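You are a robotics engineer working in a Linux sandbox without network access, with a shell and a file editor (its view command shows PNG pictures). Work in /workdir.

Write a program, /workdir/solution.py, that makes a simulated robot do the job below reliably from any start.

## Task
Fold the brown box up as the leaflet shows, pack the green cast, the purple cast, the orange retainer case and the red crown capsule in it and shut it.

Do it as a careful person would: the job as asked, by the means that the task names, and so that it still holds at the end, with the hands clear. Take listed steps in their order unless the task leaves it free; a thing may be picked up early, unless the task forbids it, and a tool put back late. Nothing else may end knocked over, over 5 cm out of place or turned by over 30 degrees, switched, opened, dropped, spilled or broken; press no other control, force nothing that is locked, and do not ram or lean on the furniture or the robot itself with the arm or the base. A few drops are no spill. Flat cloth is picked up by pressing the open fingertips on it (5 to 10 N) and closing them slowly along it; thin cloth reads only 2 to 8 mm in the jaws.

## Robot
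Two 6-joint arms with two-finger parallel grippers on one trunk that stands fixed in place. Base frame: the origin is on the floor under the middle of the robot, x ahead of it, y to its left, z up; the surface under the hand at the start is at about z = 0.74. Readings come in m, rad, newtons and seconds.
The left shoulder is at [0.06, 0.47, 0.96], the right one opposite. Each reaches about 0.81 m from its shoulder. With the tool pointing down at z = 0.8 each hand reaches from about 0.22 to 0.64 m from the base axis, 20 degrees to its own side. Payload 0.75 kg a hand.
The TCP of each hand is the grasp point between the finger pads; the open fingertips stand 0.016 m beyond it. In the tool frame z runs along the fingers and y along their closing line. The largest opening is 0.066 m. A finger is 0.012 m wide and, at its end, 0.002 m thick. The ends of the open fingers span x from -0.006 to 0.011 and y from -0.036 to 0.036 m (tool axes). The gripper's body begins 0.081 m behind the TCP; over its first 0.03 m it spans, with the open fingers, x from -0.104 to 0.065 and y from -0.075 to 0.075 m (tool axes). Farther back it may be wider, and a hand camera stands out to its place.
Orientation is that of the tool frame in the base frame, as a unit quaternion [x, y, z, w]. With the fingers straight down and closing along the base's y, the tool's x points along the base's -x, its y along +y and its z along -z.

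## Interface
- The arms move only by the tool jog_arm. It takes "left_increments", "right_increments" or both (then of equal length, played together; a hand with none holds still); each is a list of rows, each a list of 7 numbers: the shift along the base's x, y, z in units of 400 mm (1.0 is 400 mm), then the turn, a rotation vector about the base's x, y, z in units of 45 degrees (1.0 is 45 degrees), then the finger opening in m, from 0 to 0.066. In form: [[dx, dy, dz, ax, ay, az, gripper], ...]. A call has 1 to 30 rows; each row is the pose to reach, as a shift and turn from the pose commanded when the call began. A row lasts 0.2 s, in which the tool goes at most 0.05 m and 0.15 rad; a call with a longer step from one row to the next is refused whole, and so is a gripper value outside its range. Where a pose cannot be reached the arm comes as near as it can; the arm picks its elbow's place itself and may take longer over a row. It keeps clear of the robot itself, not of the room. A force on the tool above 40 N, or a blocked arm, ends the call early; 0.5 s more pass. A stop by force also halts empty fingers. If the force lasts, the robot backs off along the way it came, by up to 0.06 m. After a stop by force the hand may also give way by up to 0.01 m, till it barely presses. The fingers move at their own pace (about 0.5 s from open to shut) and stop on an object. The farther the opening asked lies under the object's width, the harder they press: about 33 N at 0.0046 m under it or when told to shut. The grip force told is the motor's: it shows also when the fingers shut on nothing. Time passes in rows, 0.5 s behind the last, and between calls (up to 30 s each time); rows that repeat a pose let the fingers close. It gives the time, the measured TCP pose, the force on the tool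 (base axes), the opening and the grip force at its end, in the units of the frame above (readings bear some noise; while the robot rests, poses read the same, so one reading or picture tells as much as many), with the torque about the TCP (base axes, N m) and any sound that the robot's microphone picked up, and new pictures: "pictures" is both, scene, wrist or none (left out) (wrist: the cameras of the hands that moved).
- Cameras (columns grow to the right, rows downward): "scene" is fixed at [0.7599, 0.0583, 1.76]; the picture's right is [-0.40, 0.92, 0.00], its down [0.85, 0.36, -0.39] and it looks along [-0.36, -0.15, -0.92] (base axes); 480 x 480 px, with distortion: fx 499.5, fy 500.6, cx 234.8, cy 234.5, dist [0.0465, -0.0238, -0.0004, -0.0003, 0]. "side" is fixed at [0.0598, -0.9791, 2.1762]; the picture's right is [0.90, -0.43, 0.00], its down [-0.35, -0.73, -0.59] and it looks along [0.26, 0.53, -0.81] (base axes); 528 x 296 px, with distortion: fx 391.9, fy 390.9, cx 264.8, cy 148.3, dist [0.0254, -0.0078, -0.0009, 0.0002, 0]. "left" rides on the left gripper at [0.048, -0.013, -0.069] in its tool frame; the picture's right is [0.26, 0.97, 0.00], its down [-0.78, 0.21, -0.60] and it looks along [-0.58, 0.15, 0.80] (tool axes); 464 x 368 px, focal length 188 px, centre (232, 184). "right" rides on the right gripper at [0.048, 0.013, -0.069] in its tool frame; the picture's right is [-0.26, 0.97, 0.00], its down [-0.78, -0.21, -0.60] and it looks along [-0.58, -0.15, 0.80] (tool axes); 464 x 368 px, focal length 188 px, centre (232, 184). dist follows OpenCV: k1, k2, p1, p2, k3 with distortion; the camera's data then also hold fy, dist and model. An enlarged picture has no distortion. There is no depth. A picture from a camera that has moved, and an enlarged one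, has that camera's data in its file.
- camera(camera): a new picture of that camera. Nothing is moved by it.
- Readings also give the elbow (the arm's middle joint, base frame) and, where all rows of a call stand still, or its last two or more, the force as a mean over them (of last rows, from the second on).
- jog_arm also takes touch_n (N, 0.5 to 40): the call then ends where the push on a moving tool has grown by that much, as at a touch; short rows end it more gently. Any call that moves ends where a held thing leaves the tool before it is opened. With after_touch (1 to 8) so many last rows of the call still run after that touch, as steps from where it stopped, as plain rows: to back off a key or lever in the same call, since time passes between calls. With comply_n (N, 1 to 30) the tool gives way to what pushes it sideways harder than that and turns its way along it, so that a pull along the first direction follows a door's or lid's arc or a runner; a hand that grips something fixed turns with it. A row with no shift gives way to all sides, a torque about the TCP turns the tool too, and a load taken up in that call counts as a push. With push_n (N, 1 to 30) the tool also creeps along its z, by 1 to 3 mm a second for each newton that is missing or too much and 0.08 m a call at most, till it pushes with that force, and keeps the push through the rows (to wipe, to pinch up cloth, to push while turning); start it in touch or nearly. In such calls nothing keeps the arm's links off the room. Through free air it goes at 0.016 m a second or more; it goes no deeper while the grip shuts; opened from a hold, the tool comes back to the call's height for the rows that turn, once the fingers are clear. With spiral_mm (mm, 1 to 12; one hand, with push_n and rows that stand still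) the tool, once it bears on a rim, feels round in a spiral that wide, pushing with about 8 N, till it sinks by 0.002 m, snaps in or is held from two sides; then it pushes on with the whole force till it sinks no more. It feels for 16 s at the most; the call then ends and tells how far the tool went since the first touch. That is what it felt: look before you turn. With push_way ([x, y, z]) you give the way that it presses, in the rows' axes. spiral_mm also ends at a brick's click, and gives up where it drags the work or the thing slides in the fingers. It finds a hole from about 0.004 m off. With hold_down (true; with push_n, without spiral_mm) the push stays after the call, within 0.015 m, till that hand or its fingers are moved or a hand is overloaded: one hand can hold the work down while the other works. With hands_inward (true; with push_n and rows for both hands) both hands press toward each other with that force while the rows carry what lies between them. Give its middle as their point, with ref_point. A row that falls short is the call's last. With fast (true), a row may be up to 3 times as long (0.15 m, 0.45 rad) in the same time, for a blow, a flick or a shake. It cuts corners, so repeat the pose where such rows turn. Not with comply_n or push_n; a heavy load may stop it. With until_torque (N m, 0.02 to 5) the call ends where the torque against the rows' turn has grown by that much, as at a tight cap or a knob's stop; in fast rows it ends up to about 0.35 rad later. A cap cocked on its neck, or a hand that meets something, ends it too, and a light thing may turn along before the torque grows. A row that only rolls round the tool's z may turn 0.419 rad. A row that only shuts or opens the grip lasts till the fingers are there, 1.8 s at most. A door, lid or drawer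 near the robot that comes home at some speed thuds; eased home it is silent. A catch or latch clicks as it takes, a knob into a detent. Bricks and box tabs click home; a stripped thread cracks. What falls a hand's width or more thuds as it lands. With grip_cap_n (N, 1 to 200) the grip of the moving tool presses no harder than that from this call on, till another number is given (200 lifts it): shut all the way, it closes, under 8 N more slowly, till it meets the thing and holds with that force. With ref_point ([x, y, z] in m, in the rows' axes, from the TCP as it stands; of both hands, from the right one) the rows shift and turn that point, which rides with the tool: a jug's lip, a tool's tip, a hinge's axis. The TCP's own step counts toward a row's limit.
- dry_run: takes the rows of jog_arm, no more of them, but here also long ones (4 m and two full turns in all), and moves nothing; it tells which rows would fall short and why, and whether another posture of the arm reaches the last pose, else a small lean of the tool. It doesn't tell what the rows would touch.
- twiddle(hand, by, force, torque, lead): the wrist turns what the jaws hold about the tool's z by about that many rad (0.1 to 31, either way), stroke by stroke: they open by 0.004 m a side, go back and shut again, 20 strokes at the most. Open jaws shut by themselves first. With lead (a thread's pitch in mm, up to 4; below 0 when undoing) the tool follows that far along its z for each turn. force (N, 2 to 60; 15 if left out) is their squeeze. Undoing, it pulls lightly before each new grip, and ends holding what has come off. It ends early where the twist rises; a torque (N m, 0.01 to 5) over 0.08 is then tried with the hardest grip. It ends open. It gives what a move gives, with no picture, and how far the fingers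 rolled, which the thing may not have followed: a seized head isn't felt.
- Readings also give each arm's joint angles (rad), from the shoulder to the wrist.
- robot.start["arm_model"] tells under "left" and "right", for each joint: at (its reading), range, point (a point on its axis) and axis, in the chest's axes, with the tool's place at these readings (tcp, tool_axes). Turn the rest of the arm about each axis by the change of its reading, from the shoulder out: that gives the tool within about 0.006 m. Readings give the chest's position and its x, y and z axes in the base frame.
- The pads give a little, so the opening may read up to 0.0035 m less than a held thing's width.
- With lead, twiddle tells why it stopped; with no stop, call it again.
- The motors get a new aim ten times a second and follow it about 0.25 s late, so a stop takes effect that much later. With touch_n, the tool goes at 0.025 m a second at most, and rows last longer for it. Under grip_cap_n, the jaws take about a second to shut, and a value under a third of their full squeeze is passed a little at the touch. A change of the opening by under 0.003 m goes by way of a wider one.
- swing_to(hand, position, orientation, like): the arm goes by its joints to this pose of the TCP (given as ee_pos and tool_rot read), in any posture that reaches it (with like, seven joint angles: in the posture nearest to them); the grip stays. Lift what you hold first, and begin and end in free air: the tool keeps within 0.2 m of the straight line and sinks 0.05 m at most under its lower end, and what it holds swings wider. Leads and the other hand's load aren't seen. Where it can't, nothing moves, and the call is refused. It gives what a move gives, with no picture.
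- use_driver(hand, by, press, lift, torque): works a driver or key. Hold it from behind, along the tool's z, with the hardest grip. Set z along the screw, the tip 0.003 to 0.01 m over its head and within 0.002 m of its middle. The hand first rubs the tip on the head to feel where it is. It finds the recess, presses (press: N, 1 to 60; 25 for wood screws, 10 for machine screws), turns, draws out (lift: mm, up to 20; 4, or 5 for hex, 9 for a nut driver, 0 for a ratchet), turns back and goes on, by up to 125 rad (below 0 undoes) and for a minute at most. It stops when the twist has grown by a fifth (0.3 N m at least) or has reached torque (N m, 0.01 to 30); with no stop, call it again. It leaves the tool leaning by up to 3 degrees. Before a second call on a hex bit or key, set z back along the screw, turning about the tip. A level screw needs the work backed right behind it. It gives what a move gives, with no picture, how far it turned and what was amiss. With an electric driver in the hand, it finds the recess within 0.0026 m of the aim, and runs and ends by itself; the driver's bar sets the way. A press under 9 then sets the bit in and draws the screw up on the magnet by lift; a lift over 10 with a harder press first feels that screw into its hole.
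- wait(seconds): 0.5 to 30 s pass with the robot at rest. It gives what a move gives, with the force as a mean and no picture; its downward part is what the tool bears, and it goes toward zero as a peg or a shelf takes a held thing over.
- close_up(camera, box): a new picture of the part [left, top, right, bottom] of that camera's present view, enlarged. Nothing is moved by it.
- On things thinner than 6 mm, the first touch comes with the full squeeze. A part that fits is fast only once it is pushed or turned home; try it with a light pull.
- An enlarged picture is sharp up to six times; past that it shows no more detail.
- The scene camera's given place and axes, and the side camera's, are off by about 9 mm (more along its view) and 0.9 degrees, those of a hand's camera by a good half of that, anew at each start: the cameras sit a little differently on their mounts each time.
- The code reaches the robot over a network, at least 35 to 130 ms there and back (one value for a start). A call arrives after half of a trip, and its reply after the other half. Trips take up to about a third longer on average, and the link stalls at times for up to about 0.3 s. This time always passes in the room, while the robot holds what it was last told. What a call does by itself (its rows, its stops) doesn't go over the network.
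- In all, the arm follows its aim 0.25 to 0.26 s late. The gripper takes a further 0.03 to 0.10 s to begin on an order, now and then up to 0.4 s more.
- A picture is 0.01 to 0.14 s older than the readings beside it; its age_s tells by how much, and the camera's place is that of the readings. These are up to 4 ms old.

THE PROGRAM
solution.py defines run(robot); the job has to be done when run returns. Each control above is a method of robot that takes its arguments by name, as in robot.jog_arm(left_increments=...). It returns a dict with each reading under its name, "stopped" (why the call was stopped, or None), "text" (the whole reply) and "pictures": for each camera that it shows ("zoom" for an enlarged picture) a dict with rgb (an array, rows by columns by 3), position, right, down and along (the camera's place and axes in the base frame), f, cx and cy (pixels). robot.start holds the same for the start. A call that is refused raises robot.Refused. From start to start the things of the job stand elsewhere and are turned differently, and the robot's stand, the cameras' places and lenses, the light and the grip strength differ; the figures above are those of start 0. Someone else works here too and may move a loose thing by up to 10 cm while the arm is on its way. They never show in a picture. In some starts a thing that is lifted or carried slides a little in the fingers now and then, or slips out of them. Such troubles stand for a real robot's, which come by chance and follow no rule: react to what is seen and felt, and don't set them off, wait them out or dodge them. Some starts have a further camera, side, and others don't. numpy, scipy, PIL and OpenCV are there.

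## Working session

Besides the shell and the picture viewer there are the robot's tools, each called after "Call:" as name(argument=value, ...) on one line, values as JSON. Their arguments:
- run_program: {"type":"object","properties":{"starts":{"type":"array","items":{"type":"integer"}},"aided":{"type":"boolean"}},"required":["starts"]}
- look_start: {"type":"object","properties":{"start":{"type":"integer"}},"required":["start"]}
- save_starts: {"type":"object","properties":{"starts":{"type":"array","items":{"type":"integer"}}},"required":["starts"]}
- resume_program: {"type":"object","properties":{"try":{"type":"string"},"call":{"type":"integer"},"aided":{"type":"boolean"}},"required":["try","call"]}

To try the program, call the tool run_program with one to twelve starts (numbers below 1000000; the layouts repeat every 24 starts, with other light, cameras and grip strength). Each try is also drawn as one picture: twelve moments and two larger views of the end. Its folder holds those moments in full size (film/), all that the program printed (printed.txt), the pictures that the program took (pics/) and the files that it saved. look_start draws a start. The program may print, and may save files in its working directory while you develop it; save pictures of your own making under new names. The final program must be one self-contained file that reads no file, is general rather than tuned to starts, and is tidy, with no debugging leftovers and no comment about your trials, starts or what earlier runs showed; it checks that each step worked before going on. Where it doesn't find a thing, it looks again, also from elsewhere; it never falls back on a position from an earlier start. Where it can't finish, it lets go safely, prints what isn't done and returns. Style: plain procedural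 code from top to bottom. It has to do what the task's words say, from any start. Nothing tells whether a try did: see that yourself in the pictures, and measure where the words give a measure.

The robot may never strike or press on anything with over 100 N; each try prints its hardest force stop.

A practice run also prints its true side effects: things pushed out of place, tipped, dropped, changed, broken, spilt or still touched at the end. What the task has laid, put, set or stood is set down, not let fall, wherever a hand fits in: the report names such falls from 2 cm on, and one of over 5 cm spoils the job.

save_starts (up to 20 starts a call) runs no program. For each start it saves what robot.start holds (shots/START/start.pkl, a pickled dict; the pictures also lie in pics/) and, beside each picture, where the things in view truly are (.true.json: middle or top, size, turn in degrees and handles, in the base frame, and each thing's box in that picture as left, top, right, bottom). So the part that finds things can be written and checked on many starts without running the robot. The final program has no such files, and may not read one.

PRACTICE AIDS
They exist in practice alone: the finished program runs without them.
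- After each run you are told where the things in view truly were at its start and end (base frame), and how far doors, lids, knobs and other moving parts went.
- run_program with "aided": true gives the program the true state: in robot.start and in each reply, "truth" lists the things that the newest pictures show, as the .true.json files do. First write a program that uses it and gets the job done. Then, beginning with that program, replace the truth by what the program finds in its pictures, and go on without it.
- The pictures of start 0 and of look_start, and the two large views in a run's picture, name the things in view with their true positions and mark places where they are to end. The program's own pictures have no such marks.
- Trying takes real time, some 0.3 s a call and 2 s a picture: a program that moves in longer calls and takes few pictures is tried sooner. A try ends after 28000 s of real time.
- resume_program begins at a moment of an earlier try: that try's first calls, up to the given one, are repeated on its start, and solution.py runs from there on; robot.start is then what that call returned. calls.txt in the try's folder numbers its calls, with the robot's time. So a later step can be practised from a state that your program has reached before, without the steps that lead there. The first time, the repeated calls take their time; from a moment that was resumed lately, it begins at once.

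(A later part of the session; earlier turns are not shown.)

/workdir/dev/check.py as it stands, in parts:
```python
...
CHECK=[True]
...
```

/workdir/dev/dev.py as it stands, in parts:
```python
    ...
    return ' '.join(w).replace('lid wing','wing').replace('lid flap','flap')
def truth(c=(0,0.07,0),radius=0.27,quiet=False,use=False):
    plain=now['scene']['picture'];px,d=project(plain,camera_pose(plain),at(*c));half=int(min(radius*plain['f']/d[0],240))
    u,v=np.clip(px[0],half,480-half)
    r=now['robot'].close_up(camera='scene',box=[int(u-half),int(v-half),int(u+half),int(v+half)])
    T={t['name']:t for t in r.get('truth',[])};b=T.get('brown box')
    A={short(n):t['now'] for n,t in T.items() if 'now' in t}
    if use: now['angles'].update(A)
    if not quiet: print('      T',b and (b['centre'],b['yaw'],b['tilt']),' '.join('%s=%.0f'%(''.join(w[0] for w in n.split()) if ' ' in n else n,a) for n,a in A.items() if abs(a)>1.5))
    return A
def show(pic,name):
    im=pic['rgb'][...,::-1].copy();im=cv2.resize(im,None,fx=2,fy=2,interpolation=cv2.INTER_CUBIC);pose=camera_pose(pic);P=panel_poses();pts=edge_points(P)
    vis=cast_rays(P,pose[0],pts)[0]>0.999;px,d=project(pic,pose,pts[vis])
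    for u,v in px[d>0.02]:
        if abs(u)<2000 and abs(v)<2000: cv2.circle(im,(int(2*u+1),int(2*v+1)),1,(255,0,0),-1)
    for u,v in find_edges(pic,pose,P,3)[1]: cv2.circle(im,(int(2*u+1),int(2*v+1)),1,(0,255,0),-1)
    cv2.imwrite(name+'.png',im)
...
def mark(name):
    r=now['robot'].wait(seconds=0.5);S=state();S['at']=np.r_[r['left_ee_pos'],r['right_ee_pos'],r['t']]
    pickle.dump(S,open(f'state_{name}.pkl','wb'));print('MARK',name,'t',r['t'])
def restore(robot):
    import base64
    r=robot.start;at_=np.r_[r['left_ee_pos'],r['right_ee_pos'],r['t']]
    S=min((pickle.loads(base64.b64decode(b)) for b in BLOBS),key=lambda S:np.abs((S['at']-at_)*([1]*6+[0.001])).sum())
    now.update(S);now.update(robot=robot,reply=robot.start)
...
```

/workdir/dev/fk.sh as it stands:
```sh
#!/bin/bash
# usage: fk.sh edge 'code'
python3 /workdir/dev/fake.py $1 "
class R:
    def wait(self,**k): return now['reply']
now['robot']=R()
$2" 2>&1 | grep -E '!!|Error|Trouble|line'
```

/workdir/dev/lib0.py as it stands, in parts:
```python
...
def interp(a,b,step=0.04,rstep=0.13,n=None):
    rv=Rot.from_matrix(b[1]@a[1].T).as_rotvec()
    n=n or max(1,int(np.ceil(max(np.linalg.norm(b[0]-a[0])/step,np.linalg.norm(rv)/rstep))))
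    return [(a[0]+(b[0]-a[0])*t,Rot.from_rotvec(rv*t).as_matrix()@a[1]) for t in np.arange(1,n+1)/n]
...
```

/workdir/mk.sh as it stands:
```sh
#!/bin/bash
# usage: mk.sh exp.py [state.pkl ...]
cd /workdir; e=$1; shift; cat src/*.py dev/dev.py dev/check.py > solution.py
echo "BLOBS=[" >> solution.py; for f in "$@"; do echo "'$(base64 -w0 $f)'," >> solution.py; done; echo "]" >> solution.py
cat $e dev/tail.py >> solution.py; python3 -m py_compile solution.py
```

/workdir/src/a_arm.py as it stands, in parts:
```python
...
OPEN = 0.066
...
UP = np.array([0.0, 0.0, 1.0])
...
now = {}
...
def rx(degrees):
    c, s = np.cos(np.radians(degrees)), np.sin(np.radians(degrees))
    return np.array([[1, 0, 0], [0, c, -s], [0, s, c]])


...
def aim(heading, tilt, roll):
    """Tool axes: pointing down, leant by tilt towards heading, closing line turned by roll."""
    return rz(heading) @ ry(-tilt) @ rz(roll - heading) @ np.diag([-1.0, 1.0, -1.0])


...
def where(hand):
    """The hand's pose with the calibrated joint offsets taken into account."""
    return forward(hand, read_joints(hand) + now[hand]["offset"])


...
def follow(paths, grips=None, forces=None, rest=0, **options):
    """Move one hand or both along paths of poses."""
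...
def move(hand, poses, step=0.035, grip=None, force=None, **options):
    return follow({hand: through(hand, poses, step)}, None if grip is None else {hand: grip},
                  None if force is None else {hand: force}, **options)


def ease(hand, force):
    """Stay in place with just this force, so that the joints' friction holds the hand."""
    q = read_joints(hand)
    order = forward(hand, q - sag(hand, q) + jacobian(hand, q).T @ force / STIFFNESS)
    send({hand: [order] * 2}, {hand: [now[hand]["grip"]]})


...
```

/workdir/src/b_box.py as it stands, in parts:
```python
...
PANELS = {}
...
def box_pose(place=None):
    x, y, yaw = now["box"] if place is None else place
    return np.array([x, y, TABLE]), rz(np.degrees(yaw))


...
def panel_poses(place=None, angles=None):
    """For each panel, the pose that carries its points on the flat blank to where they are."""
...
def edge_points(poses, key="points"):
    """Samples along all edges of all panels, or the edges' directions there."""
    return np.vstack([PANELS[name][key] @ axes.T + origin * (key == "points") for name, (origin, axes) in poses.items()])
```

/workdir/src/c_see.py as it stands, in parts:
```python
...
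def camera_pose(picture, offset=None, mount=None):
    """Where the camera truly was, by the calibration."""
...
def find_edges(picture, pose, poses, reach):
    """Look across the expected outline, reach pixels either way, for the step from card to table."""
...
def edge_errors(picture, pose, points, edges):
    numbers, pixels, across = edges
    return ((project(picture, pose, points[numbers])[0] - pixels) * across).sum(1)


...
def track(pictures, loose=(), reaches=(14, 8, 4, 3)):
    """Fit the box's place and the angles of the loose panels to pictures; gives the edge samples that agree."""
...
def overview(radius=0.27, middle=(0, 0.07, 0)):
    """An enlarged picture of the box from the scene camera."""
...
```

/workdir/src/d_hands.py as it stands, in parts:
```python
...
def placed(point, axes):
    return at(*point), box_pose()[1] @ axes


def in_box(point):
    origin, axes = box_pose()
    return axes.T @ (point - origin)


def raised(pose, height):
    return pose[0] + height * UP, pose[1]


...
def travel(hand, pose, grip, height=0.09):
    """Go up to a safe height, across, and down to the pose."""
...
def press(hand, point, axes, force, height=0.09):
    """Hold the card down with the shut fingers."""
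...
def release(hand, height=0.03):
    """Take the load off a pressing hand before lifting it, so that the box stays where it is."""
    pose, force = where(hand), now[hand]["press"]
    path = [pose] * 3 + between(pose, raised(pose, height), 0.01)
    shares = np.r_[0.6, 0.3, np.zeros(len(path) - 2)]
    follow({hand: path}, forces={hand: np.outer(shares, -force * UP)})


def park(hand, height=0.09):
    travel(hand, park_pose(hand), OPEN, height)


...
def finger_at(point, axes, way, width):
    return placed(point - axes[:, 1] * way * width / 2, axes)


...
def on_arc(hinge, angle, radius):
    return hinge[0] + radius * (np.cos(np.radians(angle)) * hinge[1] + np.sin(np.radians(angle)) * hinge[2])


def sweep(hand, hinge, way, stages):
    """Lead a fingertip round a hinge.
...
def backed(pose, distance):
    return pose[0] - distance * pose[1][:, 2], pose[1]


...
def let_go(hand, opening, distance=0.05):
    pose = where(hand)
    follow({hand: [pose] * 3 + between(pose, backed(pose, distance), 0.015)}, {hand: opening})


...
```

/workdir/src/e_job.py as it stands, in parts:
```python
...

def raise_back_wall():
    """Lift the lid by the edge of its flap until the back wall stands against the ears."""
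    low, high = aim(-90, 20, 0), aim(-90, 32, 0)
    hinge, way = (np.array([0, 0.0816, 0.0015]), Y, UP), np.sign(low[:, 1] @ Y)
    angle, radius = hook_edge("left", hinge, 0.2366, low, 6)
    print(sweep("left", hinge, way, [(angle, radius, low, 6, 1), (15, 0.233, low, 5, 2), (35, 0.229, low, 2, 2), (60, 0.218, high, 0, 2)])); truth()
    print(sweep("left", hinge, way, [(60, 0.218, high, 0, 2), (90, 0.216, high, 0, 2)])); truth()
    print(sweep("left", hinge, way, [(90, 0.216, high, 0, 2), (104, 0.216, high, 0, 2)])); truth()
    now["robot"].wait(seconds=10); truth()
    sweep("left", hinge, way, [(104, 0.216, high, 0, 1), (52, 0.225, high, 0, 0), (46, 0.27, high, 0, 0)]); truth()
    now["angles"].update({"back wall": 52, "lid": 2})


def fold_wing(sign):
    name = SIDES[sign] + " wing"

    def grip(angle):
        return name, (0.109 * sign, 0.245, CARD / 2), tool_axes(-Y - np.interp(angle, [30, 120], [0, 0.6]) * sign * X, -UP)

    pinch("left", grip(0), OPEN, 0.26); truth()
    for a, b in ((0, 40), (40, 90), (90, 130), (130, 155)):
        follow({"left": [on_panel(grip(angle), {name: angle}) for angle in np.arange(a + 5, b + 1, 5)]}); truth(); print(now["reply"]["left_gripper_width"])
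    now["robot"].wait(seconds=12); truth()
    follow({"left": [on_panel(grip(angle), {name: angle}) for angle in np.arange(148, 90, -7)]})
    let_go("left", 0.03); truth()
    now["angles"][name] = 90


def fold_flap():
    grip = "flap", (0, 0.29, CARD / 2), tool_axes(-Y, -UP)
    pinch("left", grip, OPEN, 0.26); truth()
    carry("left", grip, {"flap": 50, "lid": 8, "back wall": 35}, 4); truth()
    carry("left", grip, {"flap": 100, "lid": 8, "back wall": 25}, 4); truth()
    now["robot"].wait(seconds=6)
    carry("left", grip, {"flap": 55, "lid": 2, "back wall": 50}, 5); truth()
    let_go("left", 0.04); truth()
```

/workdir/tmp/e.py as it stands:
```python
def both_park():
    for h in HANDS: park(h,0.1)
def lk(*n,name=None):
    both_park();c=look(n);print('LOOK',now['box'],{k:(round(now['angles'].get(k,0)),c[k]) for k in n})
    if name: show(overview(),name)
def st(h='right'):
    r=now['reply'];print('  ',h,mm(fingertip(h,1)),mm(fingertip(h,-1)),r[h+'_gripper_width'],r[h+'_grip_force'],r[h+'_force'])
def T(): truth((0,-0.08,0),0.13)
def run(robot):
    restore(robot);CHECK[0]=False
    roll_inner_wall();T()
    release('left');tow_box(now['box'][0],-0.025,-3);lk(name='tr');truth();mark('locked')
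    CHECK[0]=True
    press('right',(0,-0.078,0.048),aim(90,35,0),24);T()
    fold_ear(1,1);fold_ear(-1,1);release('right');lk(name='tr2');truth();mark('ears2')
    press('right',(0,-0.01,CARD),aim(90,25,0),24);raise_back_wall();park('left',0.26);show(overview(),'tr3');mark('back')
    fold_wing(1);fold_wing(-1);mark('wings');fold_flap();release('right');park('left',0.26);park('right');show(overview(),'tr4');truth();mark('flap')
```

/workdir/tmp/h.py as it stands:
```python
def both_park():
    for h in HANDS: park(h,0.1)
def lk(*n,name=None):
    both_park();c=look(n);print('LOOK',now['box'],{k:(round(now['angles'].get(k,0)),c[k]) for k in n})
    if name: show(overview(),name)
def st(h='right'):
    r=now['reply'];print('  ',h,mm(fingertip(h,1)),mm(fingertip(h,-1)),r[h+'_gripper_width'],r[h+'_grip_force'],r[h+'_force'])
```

```bash
cd /workdir && cat runs/034_start3/log.txt
```

```text
   right [ -2.4 -69.2  12.7] [ -2.4 -82.5  11.8] 0.0133 29.5 [7.3, 9.9, -3.4]
      T ([0.39, 0.03, 0.741], -2.0, 0) iw=98 fw=89 wt=73 ffe=90 nfe=90 fs=90 fbe=-15 ns=90 nbe=-17
   right [ -2.2 -69.4   9.8] [ -2.2 -83.1  11. ] 0.0137 19.0 [-5.6, -8.4, 19.0]
      T ([0.39, 0.03, 0.741], -2.0, 0) iw=103 fw=90 wt=70 ffe=90 nfe=90 fs=90 fbe=-15 ns=90 nbe=-17
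   right [ -2.8 -73.2   7. ] [ -2.8 -82.9   6.4] 0.0097 16.6 [13.0, 14.6, 13.8]
      T ([0.39, 0.03, 0.741], -2.0, 0) fw=90 iw=109 wt=70 ffe=90 nfe=90 fs=89 fbe=-15 ns=89 nbe=-17
   >> heard: click, click
   right [ -3.2 -74.4   3.6] [ -3.2 -83.4   4.5] 0.009 17.0 [-4.7, -9.2, 22.1]
      T ([0.39, 0.03, 0.741], -2.0, 0) iw=100 fw=90 wt=81 ffe=90 nfe=90 fs=89 fbe=-15 ns=89 nbe=-17
      T ([0.39, 0.03, 0.741], -2.0, 0) iw=100 fw=90 wt=81 ffe=90 nfe=90 fs=89 fbe=-15 ns=89 nbe=-17
LOOK [ 0.3866 -0.0227 -0.0539] {}
      T ([0.39, -0.021, 0.742], -3.0, 0) wt=80
MARK locked t 514.7
      T ([0.39, -0.021, 0.742], -3.0, 0) wt=80 fw=90 iw=99 ffe=90 nfe=90 fs=89 ns=89 fbe=-15
pinched 0.0023
      T ([0.39, -0.021, 0.741], -3.0, 0) fbe=138 wt=82 fw=89 iw=97 fs=89 ffe=90 nfe=90 ns=89
pinched 0.002
      T ([0.389, -0.021, 0.742], -3.0, 0) nbe=139 wt=83 fw=89 iw=96 ns=89 ffe=90 nfe=90 fs=92 fbe=83
LOOK [ 0.3859 -0.0234 -0.0535] {}
      T ([0.39, -0.021, 0.742], -3.0, 0) wt=83
MARK ears2 t 603.0
  hook 6 0.0015 7.5684 -0.0026 -0.0099
  hook 5 0.0017 7.4052 -0.0028 -0.0099
  hook 7 0.0017 6.6854 -0.0015 -0.0034
[60.4745  0.2174]
      T ([0.389, -0.023, 0.741], -3.0, 0) iw=96 fw=89 wt=83 ffe=90 fs=92 nfe=90 ns=89 fbe=83 nbe=83
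[90.4109  0.2152]
      T ([0.389, -0.023, 0.741], -3.0, 0) iw=96 fw=89 wt=83 ffe=90 fs=92 nfe=90 ns=89 fbe=83 nbe=83
[104.5058   0.2141]
      T ([0.389, -0.023, 0.741], -3.0, 0) iw=96 fw=89 wt=83 ffe=90 fs=92 nfe=90 ns=89 fbe=83 nbe=83
      T ([0.389, -0.023, 0.741], -3.0, 0) iw=96 fw=89 wt=83 ffe=90 fs=92 nfe=90 ns=89 fbe=83 nbe=83
      T ([0.388, -0.023, 0.741], -3.0, 0) iw=96 fw=89 wt=83 ffe=90 fs=92 nfe=90 ns=89 fbe=83 nbe=83
MARK back t 664.6
  !! left pinch<fold_wing<run reach 0.502 pitch 1.03 roll 0.01 lift 0.81 finger/lid 3 finger/far wing 2
pinched 0.0 22.4
      T ([0.388, -0.023, 0.741], -3.0, 0) iw=96 fw=89 wt=83 ffe=90 fs=92 nfe=90 ns=89 fbe=83 nbe=83
  !! left fold_wing<run<run reach 0.516 pitch 1.11 roll 0.59 lift 0.83 finger/lid 2 finger/far wing 2
      T ([0.388, -0.023, 0.741], -3.0, 0) iw=96 fw=89 wt=83 ffe=90 fs=92 nfe=90 ns=89 fbe=83 nbe=83
0.0
      T ([0.388, -0.023, 0.741], -3.0, 0) iw=96 fw=89 wt=83 ffe=90 fs=92 nfe=90 ns=89 fbe=83 nbe=83
0.0
      T ([0.388, -0.023, 0.741], -3.0, 0) iw=96 fw=89 wt=83 ffe=90 fs=92 nfe=90 ns=89 fbe=83 nbe=83
0.0
  !! left fold_wing<run<run reach 0.449 pitch 0.66 roll 1.87 lift 0.58 rail/flap -1 finger/lid -1 finger/flap -1
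      T ([0.388, -0.023, 0.741], -3.0, 0) iw=96 fw=89 wt=83 ffe=90 fs=92 nfe=90 ns=89 fbe=83 nbe=83
0.0
      T ([0.388, -0.024, 0.741], -3.0, 0) iw=96 fw=89 wt=83 ffe=90 fs=92 nfe=90 ns=89 fbe=83 nbe=83
  !! left fold_wing<run<run reach 0.528 pitch 1.18 roll 1.72 lift 0.80 rail/flap 3 finger/lid -1 finger/flap -1
      T ([0.388, -0.024, 0.741], -3.0, 0) iw=96 fw=89 wt=83 ffe=90 fs=92 nfe=90 ns=89 fbe=83 nbe=83
  !! left pinch<fold_wing<run reach 0.311 pitch 0.64 roll 0.12 lift 0.27 finger/lid 3
pinched 0.0 22.7
      T ([0.388, -0.024, 0.741], -3.0, 0) iw=96 fw=89 wt=83 ffe=90 fs=92 nfe=90 ns=89 fbe=83 nbe=83
  !! left fold_wing<run<run reach 0.320 pitch 0.65 roll 0.75 lift 0.27 finger/lid 2
      T ([0.388, -0.024, 0.741], -3.0, 0) iw=96 fw=89 wt=83 ffe=90 fs=92 nfe=90 ns=89 fbe=83 nbe=83
0.0
      T ([0.388, -0.024, 0.741], -3.0, 0) iw=96 fw=89 wt=83 ffe=90 fs=92 nfe=90 ns=89 fbe=83 nbe=83
0.0
      T ([0.388, -0.024, 0.741], -3.0, 0) iw=96 fw=89 wt=83 ffe=90 fs=92 nfe=90 ns=89 fbe=83 nbe=83
0.0
  !! left fold_wing<run<run reach 0.460 pitch 1.37 roll 2.89 lift 0.65 rail/flap -0 finger/lid -1 finger/flap -1
      T ([0.388, -0.024, 0.741], -3.0, 0) iw=96 fw=89 wt=83 ffe=90 fs=92 nfe=90 ns=89 fbe=83 nbe=83
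0.0
      T ([0.388, -0.024, 0.741], -3.0, 0) iw=96 fw=89 wt=83 ffe=90 fs=92 nfe=90 ns=89 fbe=83 nbe=83
  !! left fold_wing<run<run reach 0.460 pitch 1.36 roll 2.83 lift 0.64 rail/flap 2 finger/lid -1 finger/flap -1
      T ([0.388, -0.024, 0.741], -3.0, 0) iw=96 fw=89 wt=83 ffe=90 fs=92 nfe=90 ns=89 fbe=83 nbe=83
MARK wings t 733.7
  !! left pinch<fold_flap<run reach 0.402 pitch 0.92 roll 0.06 lift 0.42 finger/flap 2
pinched 0.0 22.9
      T ([0.388, -0.024, 0.741], -3.0, 0) iw=96 fw=89 wt=83 ffe=90 fs=92 nfe=90 ns=89 fbe=83 nbe=83
  !! left carry<fold_flap<run reach 0.459 pitch 1.19 roll 0.64 lift 0.56 finger/flap -1
      T ([0.388, -0.024, 0.741], -3.0, 0) iw=96 fw=89 wt=83 ffe=90 fs=92 nfe=90 ns=89 fbe=83 nbe=83
  !! left carry<fold_flap<run reach 0.521 pitch 1.70 roll 0.90 lift 0.95 finger/flap -1
      T ([0.388, -0.024, 0.741], -3.0, 0) iw=96 fw=89 wt=83 ffe=90 fs=92 nfe=90 ns=89 fbe=83 nbe=83
      T ([0.388, -0.024, 0.741], -3.0, 0) iw=96 fw=89 wt=83 ffe=90 fs=92 nfe=90 ns=89 fbe=83 nbe=83
      T ([0.388, -0.024, 0.741], -3.0, 0) iw=96 fw=89 wt=83 ffe=90 fs=92 nfe=90 ns=89 fbe=83 nbe=83
      T ([0.387, -0.024, 0.741], -3.0, 0) wt=83 nfe=90
MARK flap t 770.3
```

```bash
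cd /workdir
grep -n "603.0" runs/034_start3/calls.txt
python3 - <<'EOF'
s=open('/workdir/src/e_job.py').read()
i=s.index('def raise_back_wall');j=s.index('def fold_wing')
s=s[:i]+'''def hold_front_wall():
    pose = placed((0, -0.0782, 0.016), aim(90, 0, 0))
    travel("right", raised(pose, 0.045), 0.035)
    move("right", [pose], 0.012)
    follow({"right": [pose] * 3}, {"right": 0.0})
    print("held", now["reply"]["right_gripper_width"])


def tip_box(angles, force):
    """Tip the box about its front edge with the hand that holds the front wall."""
    pivot = np.array([0, -0.083, 0])
    move("right", [placed(pivot + rx(max(0, angle - 6)) @ [0, 0.0048, 0.016], aim(90, angle, 0)) for angle in angles], 0.008, force=-force * UP)


def raise_back_wall():
    """Tip the box to get a finger under the flap, and lift the lid until the back wall stands against the ears."""
    axes = aim(-90, 36, 0)
    hinge, way = (np.array([0, 0.0816, 0.0015]), Y, UP), np.sign(axes[:, 1] @ Y)
    hold_front_wall()
    tip_box([6, 12], 2); truth()
    travel("left", finger_at(on_arc(hinge, 1.2, 0.25), axes, way, OPEN), OPEN, 0.12); truth()
    sweep("left", hinge, way, [(1.2, 0.25, axes, 0, 0), (1.2, 0.222, axes, 0, 0), (10, 0.222, axes, 0, 0)]); truth()
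    tip_box([6, -4], 10); truth()
    print(sweep("left", hinge, way, [(10, 0.222, axes, 0, 1), (60, 0.22, axes, 0, 2)])); truth()
    print(sweep("left", hinge, way, [(60, 0.22, axes, 0, 2), (90, 0.216, axes, 0, 2)])); truth()
    print(sweep("left", hinge, way, [(90, 0.216, axes, 0, 2), (103, 0.216, axes, 0, 2)])); truth()
    now["robot"].wait(seconds=10); truth()
    sweep("left", hinge, way, [(103, 0.216, axes, 0, 1), (50, 0.222, axes, 0, 0), (46, 0.27, axes, 0, 0)]); truth()
    tip_box([0], 14)
    now["angles"].update({"back wall": 52, "lid": 2})


'''+s[j:]
open('/workdir/src/e_job.py','w').write(s)
s=open('/workdir/dev/dev.py').read()
s=s.replace("for n,a in A.items() if abs(a)>1.5))","for n,a in A.items() if abs(a)>1.5 and not any(k in n for k in HIDE)))").replace("def truth(","HIDE=[]\ndef truth(")
open('/workdir/dev/dev.py','w').write(s)
EOF
cat tmp/h.py > tmp/e.py; cat >> tmp/e.py <<'EOF'
def run(robot):
    restore(robot);CHECK[0]=False;HIDE.extend(['front','inner','top','side'])
    raise_back_wall();park('left',0.26);show(overview(),'tr3');A=truth();mark('back')
    if A.get('back wall',0)<30: return
    fold_wing(1);fold_wing(-1);mark('wings');fold_flap();ease('right',-2*UP);let_go('right',0.03);park('left',0.26);park('right');show(overview(),'tr4');truth();mark('flap')
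EOF
./mk.sh tmp/e.py runs/034_start3/state_ears2.pkl
```

```text
255:255 603.0 s wait
```

Call:
resume_program(try="034_start3", call=255, aided=true)

```text
start 3: the program ran to its end; ended at 653 s after 27 calls; force stops 0; side effects: post box front is still touched; post box inner is still touched; picture: runs/035_start3/film.png
truly, at the start (base frame, m): brown box middle [0.308, -0.007, 0.741], turned 0.0 degrees; green cast middle [0.351, -0.233, 0.758], turned -85.0 degrees; brown box inside top [0.308, -0.006, 0.743], turned 0.0 degrees; purple cast middle [0.46, -0.308, 0.758], turned -85.0 degrees; orange retainer case middle [0.454, -0.222, 0.757], turned -85.0 degrees; red crown capsule middle [0.361, -0.322, 0.755], turned -85.0 degrees; brown box left side middle [0.194, -0.006, 0.741], turned to 0.0 degrees (shut 90.0, open 0.0); brown box front wall middle [0.307, -0.112, 0.741], turned to -0.0 degrees (shut 90.0, open 0.0); brown box back wall middle [0.309, 0.097, 0.741], turned to -0.0 degrees (shut 90.0, open 0.0); brown box wall top middle [0.307, -0.137, 0.741], turned to -0.0 degrees (shut 90.0, open 0.0); brown box right side middle [0.422, -0.008, 0.741], turned to 0.0 degrees (shut 90.0, open 0.0); brown box left back ear middle [0.195, 0.097, 0.741], turned to 0.0 degrees (shut 90.0, open 0.0); brown box left front ear middle [0.193, -0.113, 0.741], turned to -0.0 degrees (shut 90.0, open 0.0); brown box inner wall middle [0.307, -0.163, 0.741], turned to 0.0 degrees (shut 90.0, open 0.0); brown box right back ear middle [0.423, 0.095, 0.741], turned to 0.0 degrees (shut 90.0, open 0.0); brown box right front ear middle [0.421, -0.115, 0.741], turned to -0.0 degrees (shut 90.0, open 0.0)
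truly, at the end (base frame, m): brown box middle [0.39, -0.021, 0.742], turned -3.0 degrees; green cast middle [0.351, -0.234, 0.758], turned -85.0 degrees; brown box inside top [0.39, -0.02, 0.743], turned -3.0 degrees; purple cast middle [0.46, -0.308, 0.758], turned -85.0 degrees; orange retainer case middle [0.453, -0.222, 0.757], turned -85.0 degrees; red crown capsule middle [0.361, -0.322, 0.755], turned -85.0 degrees; brown box inner wall middle [0.386, -0.096, 0.765], turned to 97.0 degrees (shut 90.0, open 0.0); brown box front wall middle [0.386, -0.103, 0.764], turned to 89.5 degrees (shut 90.0, open 0.0); brown box wall top middle [0.386, -0.1, 0.787], turned to 83.6 degrees (shut 90.0, open 0.0); brown box right front ear middle [0.448, -0.103, 0.764], turned to 89.6 degrees (shut 90.0, open 0.0); brown box left front ear middle [0.323, -0.096, 0.764], turned to 89.6 degrees (shut 90.0, open 0.0); brown box right side middle [0.481, -0.026, 0.764], turned to 90.4 degrees (shut 90.0, open 0.0); brown box left side middle [0.298, -0.017, 0.764], turned to 89.2 degrees (shut 90.0, open 0.0); brown box right back ear middle [0.46, 0.055, 0.764], turned to 86.7 degrees (shut 90.0, open 0.0); brown box left back ear middle [0.328, 0.062, 0.765], turned to 85.4 degrees (shut 90.0, open 0.0); dispatch tray middle [0.406, -0.271, 0.746], turned -85.0 degrees
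truly, parts that move: brown box left side turns from 90 (shut) to 0 (open) degrees: 0 at the start, 0 to 90.2 on the way, 89.2 at the end; brown box front wall turns from 90 (shut) to 0 (open) degrees: -0 at the start, -0 to 90.7 on the way, 89.5 at the end; brown box back wall turns from 90 (shut) to 0 (open) degrees: -0 at the start, -0.8 to 90.6 on the way, 90.6 at the end; brown box wall top turns from 90 (shut) to 0 (open) degrees: -0 at the start, -0 to 97.4 on the way, 83.6 at the end; brown box right side turns from 90 (shut) to 0 (open) degrees: 0 at the start, 0 to 91.7 on the way, 90.4 at the end; brown box left back ear turns from 90 (shut) to 0 (open) degrees: 0 at the start, -17.4 to 139.2 on the way, 85.4 at the end; brown box left front ear turns from 90 (shut) to 0 (open) degrees: -0 at the start, -0 to 93.9 on the way, 89.6 at the end; brown box inner wall turns from 90 (shut) to 0 (open) degrees: 0 at the start, 0 to 108.9 on the way, 97 at the end
```

```bash
cd /workdir && cat runs/035_start3/log.txt
```

```text
held 0.0086
      T ([0.39, -0.021, 0.758], -3.0, 11) fbe=83 nbe=83
      T ([0.39, -0.021, 0.758], -3.0, 11) lid=-4
      T ([0.389, -0.022, 0.758], -3.0, 11) lid=-3
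      T ([0.389, -0.022, 0.741], -3.0, 0) lid=7
[59.9969  0.2198]
      T ([0.39, -0.022, 0.741], -3.0, 0) flap=2 lid=18
[89.9162  0.2153]
      T ([0.39, -0.022, 0.741], -3.0, 0) flap=2 lid=17
[103.4767   0.2148]
      T ([0.39, -0.022, 0.741], -3.0, 0) flap=2 lid=17 bw=90
      T ([0.39, -0.021, 0.741], -3.0, 0) flap=2 lid=17 bw=91
      T ([0.39, -0.021, 0.741], -3.0, 0) lid=6 fbe=87
      T ([0.39, -0.021, 0.742], -3.0, 0) fbe=87 nbe=85
MARK back t 652.9
```

View /workdir/runs/035_start3/tr3.png

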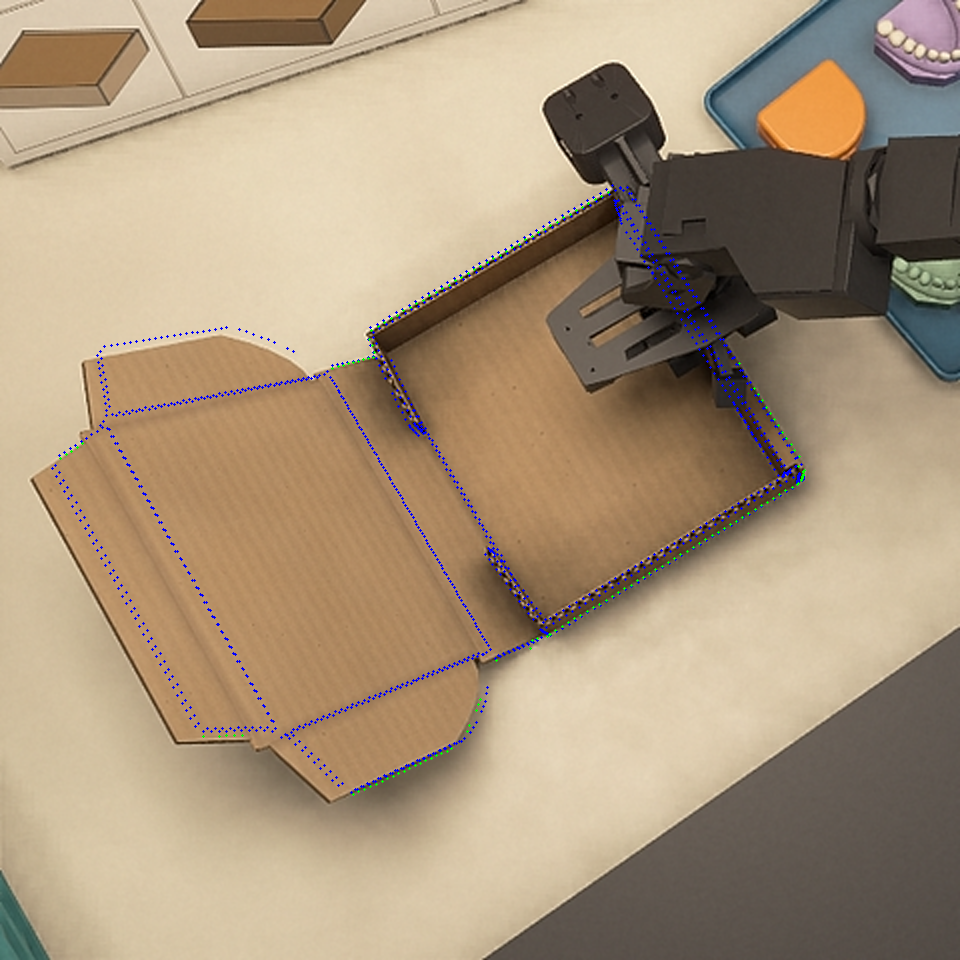

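```bash
cd /workdir && cat >> src/c_see.py <<'EOF'


def find_angle(picture, name, candidates):
    """Try angles of one hinge and keep the one whose outline agrees best with the picture."""
    pose, scores = camera_pose(picture), []
    for angle in candidates:
        poses = panel_poses(angles={name: angle})
        edges = find_edges(picture, pose, poses, 4)
        scores.append(np.exp(-(edge_errors(picture, pose, edge_points(poses), edges) / 3) ** 2).sum())
    now["angles"][name] = float(candidates[int(np.argmax(scores))])
    return np.round(scores)
EOF
python3 - <<'EOF'
s=open('/workdir/src/e_job.py').read()
s=s.replace('now["angles"].update({"back wall": 52, "lid": 2})','''now["angles"].update({"back wall": 43, "lid": 5})


def look_at_lid():
    park("left", 0.26)
    picture = overview()
    print(find_angle(picture, "back wall", np.arange(26, 70, 2)))
    print(track([picture], ("back wall", "lid"), (8, 4, 3)), now["box"], now["angles"])''')
s=s.replace('''{"flap": 55, "lid": 2, "back wall": 50}''','''{"flap": 55, "lid": 5, "back wall": 43}''')
open('/workdir/src/e_job.py','w').write(s)
EOF
cat tmp/h.py > tmp/e.py; cat >> tmp/e.py <<'EOF'
def run(robot):
    restore(robot);CHECK[0]=False;HIDE.extend(['front','inner','top','side'])
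    raise_back_wall();look_at_lid();show(overview(),'tr3');A=truth();mark('back')
    fold_wing(1);look_at_lid();fold_wing(-1);look_at_lid();show(overview(),'tr5');mark('wings');fold_flap();ease('right',-2*UP);let_go('right',0.03);park('left',0.26);park('right');show(overview(),'tr4');truth();mark('flap')
EOF
./mk.sh tmp/e.py runs/034_start3/state_ears2.pkl
```

```text
(no output)
```

Call:
resume_program(try="034_start3", call=255, aided=true)

```text
start 3: the program ran to its end; ended at 767 s after 88 calls; force stops 0; side effects: none; picture: runs/036_start3/film.png
truly, at the start (base frame, m): brown box middle [0.308, -0.007, 0.741], turned 0.0 degrees; green cast middle [0.351, -0.233, 0.758], turned -85.0 degrees; brown box inside top [0.308, -0.006, 0.743], turned 0.0 degrees; purple cast middle [0.46, -0.308, 0.758], turned -85.0 degrees; orange retainer case middle [0.454, -0.222, 0.757], turned -85.0 degrees; red crown capsule middle [0.361, -0.322, 0.755], turned -85.0 degrees; brown box left side middle [0.194, -0.006, 0.741], turned to 0.0 degrees (shut 90.0, open 0.0); brown box front wall middle [0.307, -0.112, 0.741], turned to -0.0 degrees (shut 90.0, open 0.0); brown box back wall middle [0.309, 0.097, 0.741], turned to -0.0 degrees (shut 90.0, open 0.0); brown box wall top middle [0.307, -0.137, 0.741], turned to -0.0 degrees (shut 90.0, open 0.0); brown box right side middle [0.422, -0.008, 0.741], turned to 0.0 degrees (shut 90.0, open 0.0); brown box left back ear middle [0.195, 0.097, 0.741], turned to 0.0 degrees (shut 90.0, open 0.0); brown box left front ear middle [0.193, -0.113, 0.741], turned to -0.0 degrees (shut 90.0, open 0.0); brown box inner wall middle [0.307, -0.163, 0.741], turned to 0.0 degrees (shut 90.0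, open 0.0); brown box right back ear middle [0.423, 0.095, 0.741], turned to 0.0 degrees (shut 90.0, open 0.0); brown box right front ear middle [0.421, -0.115, 0.741], turned to -0.0 degrees (shut 90.0, open 0.0)
truly, at the end (base frame, m): brown box middle [0.391, -0.025, 0.741], turned -3.0 degrees; green cast middle [0.351, -0.234, 0.758], turned -85.0 degrees; brown box inside top [0.391, -0.024, 0.743], turned -3.0 degrees; purple cast middle [0.46, -0.308, 0.758], turned -85.0 degrees; orange retainer case middle [0.453, -0.222, 0.757], turned -85.0 degrees; red crown capsule middle [0.361, -0.322, 0.755], turned -85.0 degrees; teal t-shirt middle [0.336, -0.55, 0.785], its own corners (two of the hem, then the upper outer ends) [[0.38, -0.414, 0.746], [0.354, -0.55, 0.745], [0.259, -0.464, 0.747], [0.415, -0.48, 0.745]], the middle of its top edge [0.327, -0.69, 0.753], 13% lying open; folded teal t-shirt middle [0.399, 0.511, 0.769], turned -90.0 degrees; brown box lid flap middle [0.404, 0.201, 0.891], turned to 55.9 degrees (shut 90.0, open 0.0); folded teal t-shirt middle [0.407, 0.507, 0.749], turned -91.0 degrees; dispatch tray middle [0.406, -0.271, 0.746], turned -85.0 degrees; brown box left lid wing middle [0.312, 0.143, 0.838], turned to 85.6 degrees (shut 90.0, open 0.0); grey laundry basket middle [0.465, -0.55, 0.765], turned -90.0 degrees; brown box lid middle [0.401, 0.147, 0.823], turned to -1.1 degrees (shut 90.0, open 0.0); brown box right lid wing middle [0.488, 0.132, 0.838], turned to 87.5 degrees (shut 90.0, open 0.0); brown box wall top middle [0.386, -0.104, 0.787], turned to 83.4 degrees (shut 90.0, open 0.0)
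truly, parts that move: brown box left side turns from 90 (shut) to 0 (open) degrees: 0 at the start, 0 to 89.2 on the way, 89.1 at the end; brown box front wall turns from 90 (shut) to 0 (open) degrees: -0 at the start, -0 to 90.5 on the way, 89.4 at the end; brown box back wall turns from 90 (shut) to 0 (open) degrees: -0 at the start, -1.3 to 90.2 on the way, 42.7 at the end; brown box wall top turns from 90 (shut) to 0 (open) degrees: -0 at the start, -0 to 84 on the way, 83.4 at the end; brown box right side turns from 90 (shut) to 0 (open) degrees: 0 at the start, 0 to 91.7 on the way, 90.3 at the end; brown box left back ear turns from 90 (shut) to 0 (open) degrees: 0 at the start, 0 to 86.4 on the way, 85.1 at the end; brown box left front ear turns from 90 (shut) to 0 (open) degrees: -0 at the start, -0 to -0 on the way, -0 at the end; brown box inner wall turns from 90 (shut) to 0 (open) degrees: 0 at the start, 0 to 97.3 on the way, 95.7 at the end
```

```bash
cd /workdir && cut -c1-420 runs/036_start3/log.txt | tail -n +12
```

```text
      T ([0.39, -0.021, 0.741], -3.0, 0) flap=2 lid=17 bw=90
      T ([0.39, -0.021, 0.741], -3.0, 0) lid=7 fbe=87 nbe=85
[110. 112. 110. 112. 114. 117. 120. 126. 134. 152. 226. 178. 152. 133. 126. 119. 111. 111. 109. 107. 106. 107.]
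{'base': 0, 'front wall': 24, 'wall top': 0, 'inner wall': 0, 'back wall': 14, 'lid': 3, 'flap': 52, 'near side': 43, 'near front ear': 0, 'near back ear': 0, 'near wing': 34, 'near tab': 0, 'far side': 19, 'far front ear': 0, 'far back ear': 3, 'far wing': 38, 'far tab': 0} [ 0.3865 -0.0235 -0.0585] {'far side': 87.39648228469387, 'near side': 89, 'far front ear': 90, 'near front ear': 90, 'front wall': 90, 'wall to
      T ([0.39, -0.021, 0.742], -3.0, 0) fbe=87 nbe=85 bw=44 lid=7
MARK back t 654.0
pinched 0.002 28.7
      T ([0.39, -0.022, 0.742], -3.0, 0) lid=7 fbe=87 nbe=85
      T ([0.39, -0.022, 0.742], -3.0, 0) fw=38 lid=9 fbe=87 nbe=85
0.002
      T ([0.389, -0.022, 0.742], -3.0, 0) fw=89 lid=11 fbe=87 nbe=85
0.002
      T ([0.389, -0.022, 0.742], -3.0, 0) fw=129 lid=12 fbe=86 bw=42
0.002
      T ([0.389, -0.022, 0.742], -3.0, 0) fw=146 flap=-30 fbe=87 bw=45
0.0031
      T ([0.389, -0.023, 0.743], -3.0, 1) fw=147 flap=-28 fbe=87 bw=45
      T ([0.39, -0.024, 0.741], -3.0, 0) fw=88 flap=-5 lid=4 fbe=87
[100. 100. 105. 110. 113. 120. 139. 181. 177. 169. 154. 136. 126. 118. 112. 106. 104. 103.  97.  98.  97.  96.]
{'base': 0, 'front wall': 23, 'wall top': 0, 'inner wall': 0, 'back wall': 12, 'lid': 5, 'flap': 53, 'near side': 44, 'near front ear': 0, 'near back ear': 0, 'near wing': 35, 'near tab': 0, 'far side': 15, 'far front ear': 0, 'far back ear': 3, 'far wing': 25, 'far tab': 0} [ 0.3866 -0.0263 -0.0621] {'far side': 87.39648228469387, 'near side': 89, 'far front ear': 90, 'near front ear': 90, 'front wall': 90, 'wall to
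pinched 0.002 28.6
      T ([0.39, -0.024, 0.742], -3.0, 0) flap=-5 lid=3 nbe=85 fbe=87
      T ([0.39, -0.024, 0.743], -3.0, 1) nw=37 flap=-5 lid=3 nbe=85 fbe=87
0.002
      T ([0.39, -0.024, 0.742], -3.0, 0) nw=88 flap=-5 lid=10 nbe=85 fbe=86
0.002
      T ([0.391, -0.023, 0.742], -4.0, 0) nw=129 flap=-9 lid=9 nbe=85 fw=88
0.0023
      T ([0.391, -0.024, 0.742], -4.0, 0) nw=143 flap=-17 lid=-14 fw=88 nbe=86
0.0039
      T ([0.393, -0.026, 0.743], -4.0, 1) nw=144 flap=-14 lid=-15 fw=88 nbe=86
      T ([0.392, -0.026, 0.741], -3.0, 0) nw=86 flap=-4 lid=-4 fbe=86
[104. 105. 106. 106. 108. 110. 113. 124. 141. 193. 183. 182. 167. 152. 138. 129. 122. 116. 112. 108. 107. 104.]
{'base': 0, 'front wall': 21, 'wall top': 0, 'inner wall': 0, 'back wall': 14, 'lid': 3, 'flap': 51, 'near side': 44, 'near front ear': 0, 'near back ear': 0, 'near wing': 32, 'near tab': 0, 'far side': 21, 'far front ear': 0, 'far back ear': 3, 'far wing': 23, 'far tab': 0} [ 0.3876 -0.0278 -0.0675] {'far side': 87.39648228469387, 'near side': 89, 'far front ear': 90, 'near front ear': 90, 'front wall': 90, 'wall to
MARK wings t 731.6
pinched 0.002 29.2
      T ([0.391, -0.026, 0.741], -3.0, 0) lid=-3 fw=88 nw=86
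      T ([0.391, -0.025, 0.741], -3.0, 0) flap=50 fw=88 nw=86 fbe=86
      T ([0.391, -0.025, 0.741], -3.0, 0) flap=100 fw=88 nw=86
      T ([0.391, -0.025, 0.741], -3.0, 0) flap=56 fw=88 nw=86 fbe=87
      T ([0.391, -0.025, 0.741], -3.0, 0) flap=56 fw=88 nw=86 fbe=86
      T ([0.391, -0.025, 0.741], -3.0, 0) flap=56 nw=86 fw=88
MARK flap t 766.6
```

View /workdir/runs/036_start3/tr4.png

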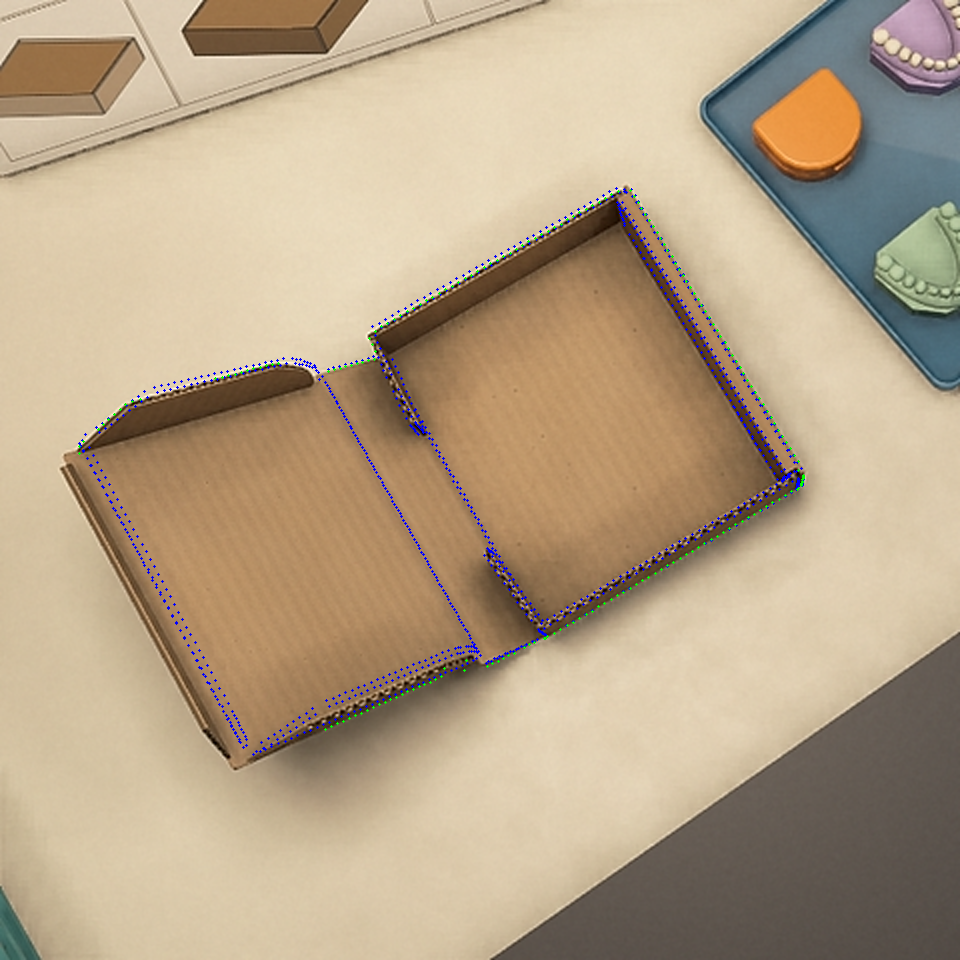

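```bash
cd /workdir && grep -n "766.6\|654.0" runs/036_start3/calls.txt
```

```text
283:283 654.0 s wait
343:343 766.6 s wait
```

```bash
cd /workdir && cat >> src/e_job.py <<'EOF'


def outside_of(name, along, wall, lid, flap=0):
    """A point on the outer face of the lid or its flap, this far from its crease, in box axes."""
    origin, axes = panel_poses(angles={"back wall": wall, "lid": lid, "flap": flap})[name]
    return in_box(origin + axes @ [0, PANELS[name]["pivot"][1] + along, 0])


def spread(stages, count):
    """Rows of values that run evenly through the stages."""
    stages = np.array(stages, float)
    steps = np.linspace(0, len(stages) - 1, count * (len(stages) - 1) + 1)[1:]
    return np.stack([np.interp(steps, np.arange(len(stages)), column) for column in stages.T], 1)


def lid_finger(wall, lid, along, tilt):
    """The left hand's pose with its front finger on the lid; the other finger comes to lie behind the back wall."""
    return finger_at(outside_of("lid", along, wall, lid), aim(-90, tilt, 0), -1, OPEN)


def shut_lid():
    wall, lid = now["angles"]["back wall"], now["angles"]["lid"]
    press("right", (0, -0.0775, 0.047), aim(90, 45, 0), 20)
    start = lid_finger(wall - 8, lid, 0.14, 52)
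    travel("left", backed(start, 0.05), OPEN, 0.22)
    move("left", [start], 0.015); truth()
    stages = [(wall - 8, lid, 0.14, 52), (65, 8, 0.135, 48), (91, 14, 0.125, 44), (92, 30, 0.1, 40), (92, 42, 0.08, 36), (92, 55, 0.062, 32), (92, 69, 0.06, 30)]
    for i in range(len(stages) - 1):
        follow({"left": [lid_finger(*row) for row in spread(stages[i:i + 2], 7)]}); st("left"); truth()
    show(overview(), "s1")
    ease("right", -3 * UP)

    def flap_finger(lid, flap, along):
        return placed(outside_of("flap", along, 91, lid, flap) - 0.0014 * Y, aim(90, 45, 0))

    pose = where("right")
    move("right", [backed(pose, 0.04), backed(flap_finger(69, 40, 0.022), 0.02)], 0.012); truth()
    follow({"right": [flap_finger(*row) for row in spread([(69, 40, 0.022), (69, 80, 0.02), (70, 108, 0.018)], 5)]},
           forces={"right": box_pose()[1] @ Y * np.linspace(0, 7, 10)[:, None]}); st(); st("left"); truth()
    show(overview(), "s2")
    rows = spread([(70, 108, 30), (80, 110, 21)], 7)
    follow({"right": [flap_finger(lid, flap, 0.018) for lid, flap, tilt in rows], "left": [lid_finger(92, lid, 0.061, tilt) for lid, flap, tilt in rows]},
           forces={"right": box_pose()[1] @ Y * 7 - 2 * UP, "left": -6 * UP - box_pose()[1] @ Y * 5}); st(); st("left"); truth()
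    show(overview(), "s3")
    move("right", [raised(backed(where("right"), 0.02), 0.01)], 0.008); truth()
    press("right", (0, -0.055, 0.047), aim(90, 35, 0), 12, 0.09); truth()
    now["robot"].wait(seconds=12); truth()
    let_go("left", OPEN); truth()
    release("right"); truth()
    now["angles"].update({"back wall": 90, "lid": 90, "flap": 90})
EOF
cat tmp/h.py > tmp/e.py; cat >> tmp/e.py <<'EOF'
def run(robot):
    restore(robot);CHECK[0]=False;HIDE.extend(['front','inner','top'])
    now['angles']['flap']=56;look_at_lid();shut_lid()
    both_park();show(overview(),'tr4');truth();robot.wait(seconds=20);truth()
EOF
./mk.sh tmp/e.py runs/036_start3/state_flap.pkl; dev/fk.sh 0.3 "now['box']=np.array([0.395,-0.025,-0.05]);now['angles'].update({'front wall':90,'wall top':90,'inner wall':90,'far side':89,'near side':89,'far front ear':90,'near front ear':90,'far back ear':88,'near back ear':88,'back wall':43,'lid':0,'far wing':88,'near wing':88,'flap':56})
st=lambda *a:0
shut_lid()"
```

```text
  !! left shut_lid<<module><<module> reach 0.400 pitch 0.96 roll 0.74 lift 0.64 finger/lid -1 finger/flap -0
  !! left shut_lid<<module><<module> reach 0.450 pitch 0.85 roll 0.31 lift 0.67 finger/flap 0
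```

Call:
resume_program(try="036_start3", call=343, aided=true)

```text
start 3: the program ran to its end; ended at 852 s after 48 calls; force stops 0; side effects: none; picture: runs/037_start3/film.png
truly, at the start (base frame, m): brown box middle [0.308, -0.007, 0.741], turned 0.0 degrees; green cast middle [0.351, -0.233, 0.758], turned -85.0 degrees; brown box inside top [0.308, -0.006, 0.743], turned 0.0 degrees; purple cast middle [0.46, -0.308, 0.758], turned -85.0 degrees; orange retainer case middle [0.454, -0.222, 0.757], turned -85.0 degrees; red crown capsule middle [0.361, -0.322, 0.755], turned -85.0 degrees; brown box left side middle [0.194, -0.006, 0.741], turned to 0.0 degrees (shut 90.0, open 0.0); brown box front wall middle [0.307, -0.112, 0.741], turned to -0.0 degrees (shut 90.0, open 0.0); brown box back wall middle [0.309, 0.097, 0.741], turned to -0.0 degrees (shut 90.0, open 0.0); brown box wall top middle [0.307, -0.137, 0.741], turned to -0.0 degrees (shut 90.0, open 0.0); brown box right side middle [0.422, -0.008, 0.741], turned to 0.0 degrees (shut 90.0, open 0.0); brown box left back ear middle [0.195, 0.097, 0.741], turned to 0.0 degrees (shut 90.0, open 0.0); brown box left front ear middle [0.193, -0.113, 0.741], turned to -0.0 degrees (shut 90.0, open 0.0); brown box inner wall middle [0.307, -0.163, 0.741], turned to 0.0 degrees (shut 90.0, open 0.0); brown box right back ear middle [0.423, 0.095, 0.741], turned to 0.0 degrees (shut 90.0, open 0.0); brown box right front ear middle [0.421, -0.115, 0.741], turned to -0.0 degrees (shut 90.0, open 0.0)
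truly, at the end (base frame, m): brown box middle [0.393, -0.031, 0.741], turned -3.0 degrees; green cast middle [0.351, -0.234, 0.758], turned -85.0 degrees; brown box inside top [0.393, -0.029, 0.743], turned -3.0 degrees; purple cast middle [0.46, -0.308, 0.758], turned -85.0 degrees; orange retainer case middle [0.453, -0.222, 0.757], turned -85.0 degrees; red crown capsule middle [0.361, -0.322, 0.755], turned -85.0 degrees; teal t-shirt middle [0.336, -0.55, 0.785], its own corners (two of the hem, then the upper outer ends) [[0.38, -0.414, 0.746], [0.354, -0.55, 0.745], [0.259, -0.464, 0.747], [0.415, -0.48, 0.745]], the middle of its top edge [0.327, -0.69, 0.753], 13% lying open; folded teal t-shirt middle [0.399, 0.511, 0.769], turned -90.0 degrees; folded teal t-shirt middle [0.407, 0.507, 0.749], turned -91.0 degrees; dispatch tray middle [0.406, -0.271, 0.746], turned -85.0 degrees; grey laundry basket middle [0.465, -0.55, 0.765], turned -90.0 degrees; brown box wall top middle [0.388, -0.109, 0.787], turned to 85.8 degrees (shut 90.0, open 0.0); brown box left lid wing middle [0.31, 0.062, 0.854], turned to 85.7 degrees (shut 90.0, open 0.0); brown box lid flap middle [0.398, 0.053, 0.935], turned to 66.5 degrees (shut 90.0, open 0.0); teal t-shirt middle [0.586, -0.55, 0.785], its own corners (two of the hem, then the upper outer ends) [[0.61, -0.41, 0.746], [0.604, -0.548, 0.745], [0.498, -0.476, 0.747], [0.654, -0.471, 0.745]], the middle of its top edge [0.596, -0.69, 0.753], 13% lying open; brown box lid middle [0.399, 0.074, 0.853], turned to 43.3 degrees (shut 90.0, open 0.0)
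truly, parts that move: brown box left side turns from 90 (shut) to 0 (open) degrees: 0 at the start, 0 to 89.2 on the way, 89 at the end; brown box front wall turns from 90 (shut) to 0 (open) degrees: -0 at the start, -0 to 90.5 on the way, 89.4 at the end; brown box back wall turns from 90 (shut) to 0 (open) degrees: -0 at the start, -1.3 to 90.7 on the way, 50.3 at the end; brown box wall top turns from 90 (shut) to 0 (open) degrees: -0 at the start, -0 to 85.8 on the way, 85.8 at the end; brown box right side turns from 90 (shut) to 0 (open) degrees: 0 at the start, 0 to 91.7 on the way, 90.2 at the end; brown box left back ear turns from 90 (shut) to 0 (open) degrees: 0 at the start, 0 to 94.9 on the way, 86 at the end; brown box left front ear turns from 90 (shut) to 0 (open) degrees: -0 at the start, -0 to -0 on the way, -0 at the end; brown box inner wall turns from 90 (shut) to 0 (open) degrees: 0 at the start, 0 to 97.3 on the way, 93.3 at the end
```

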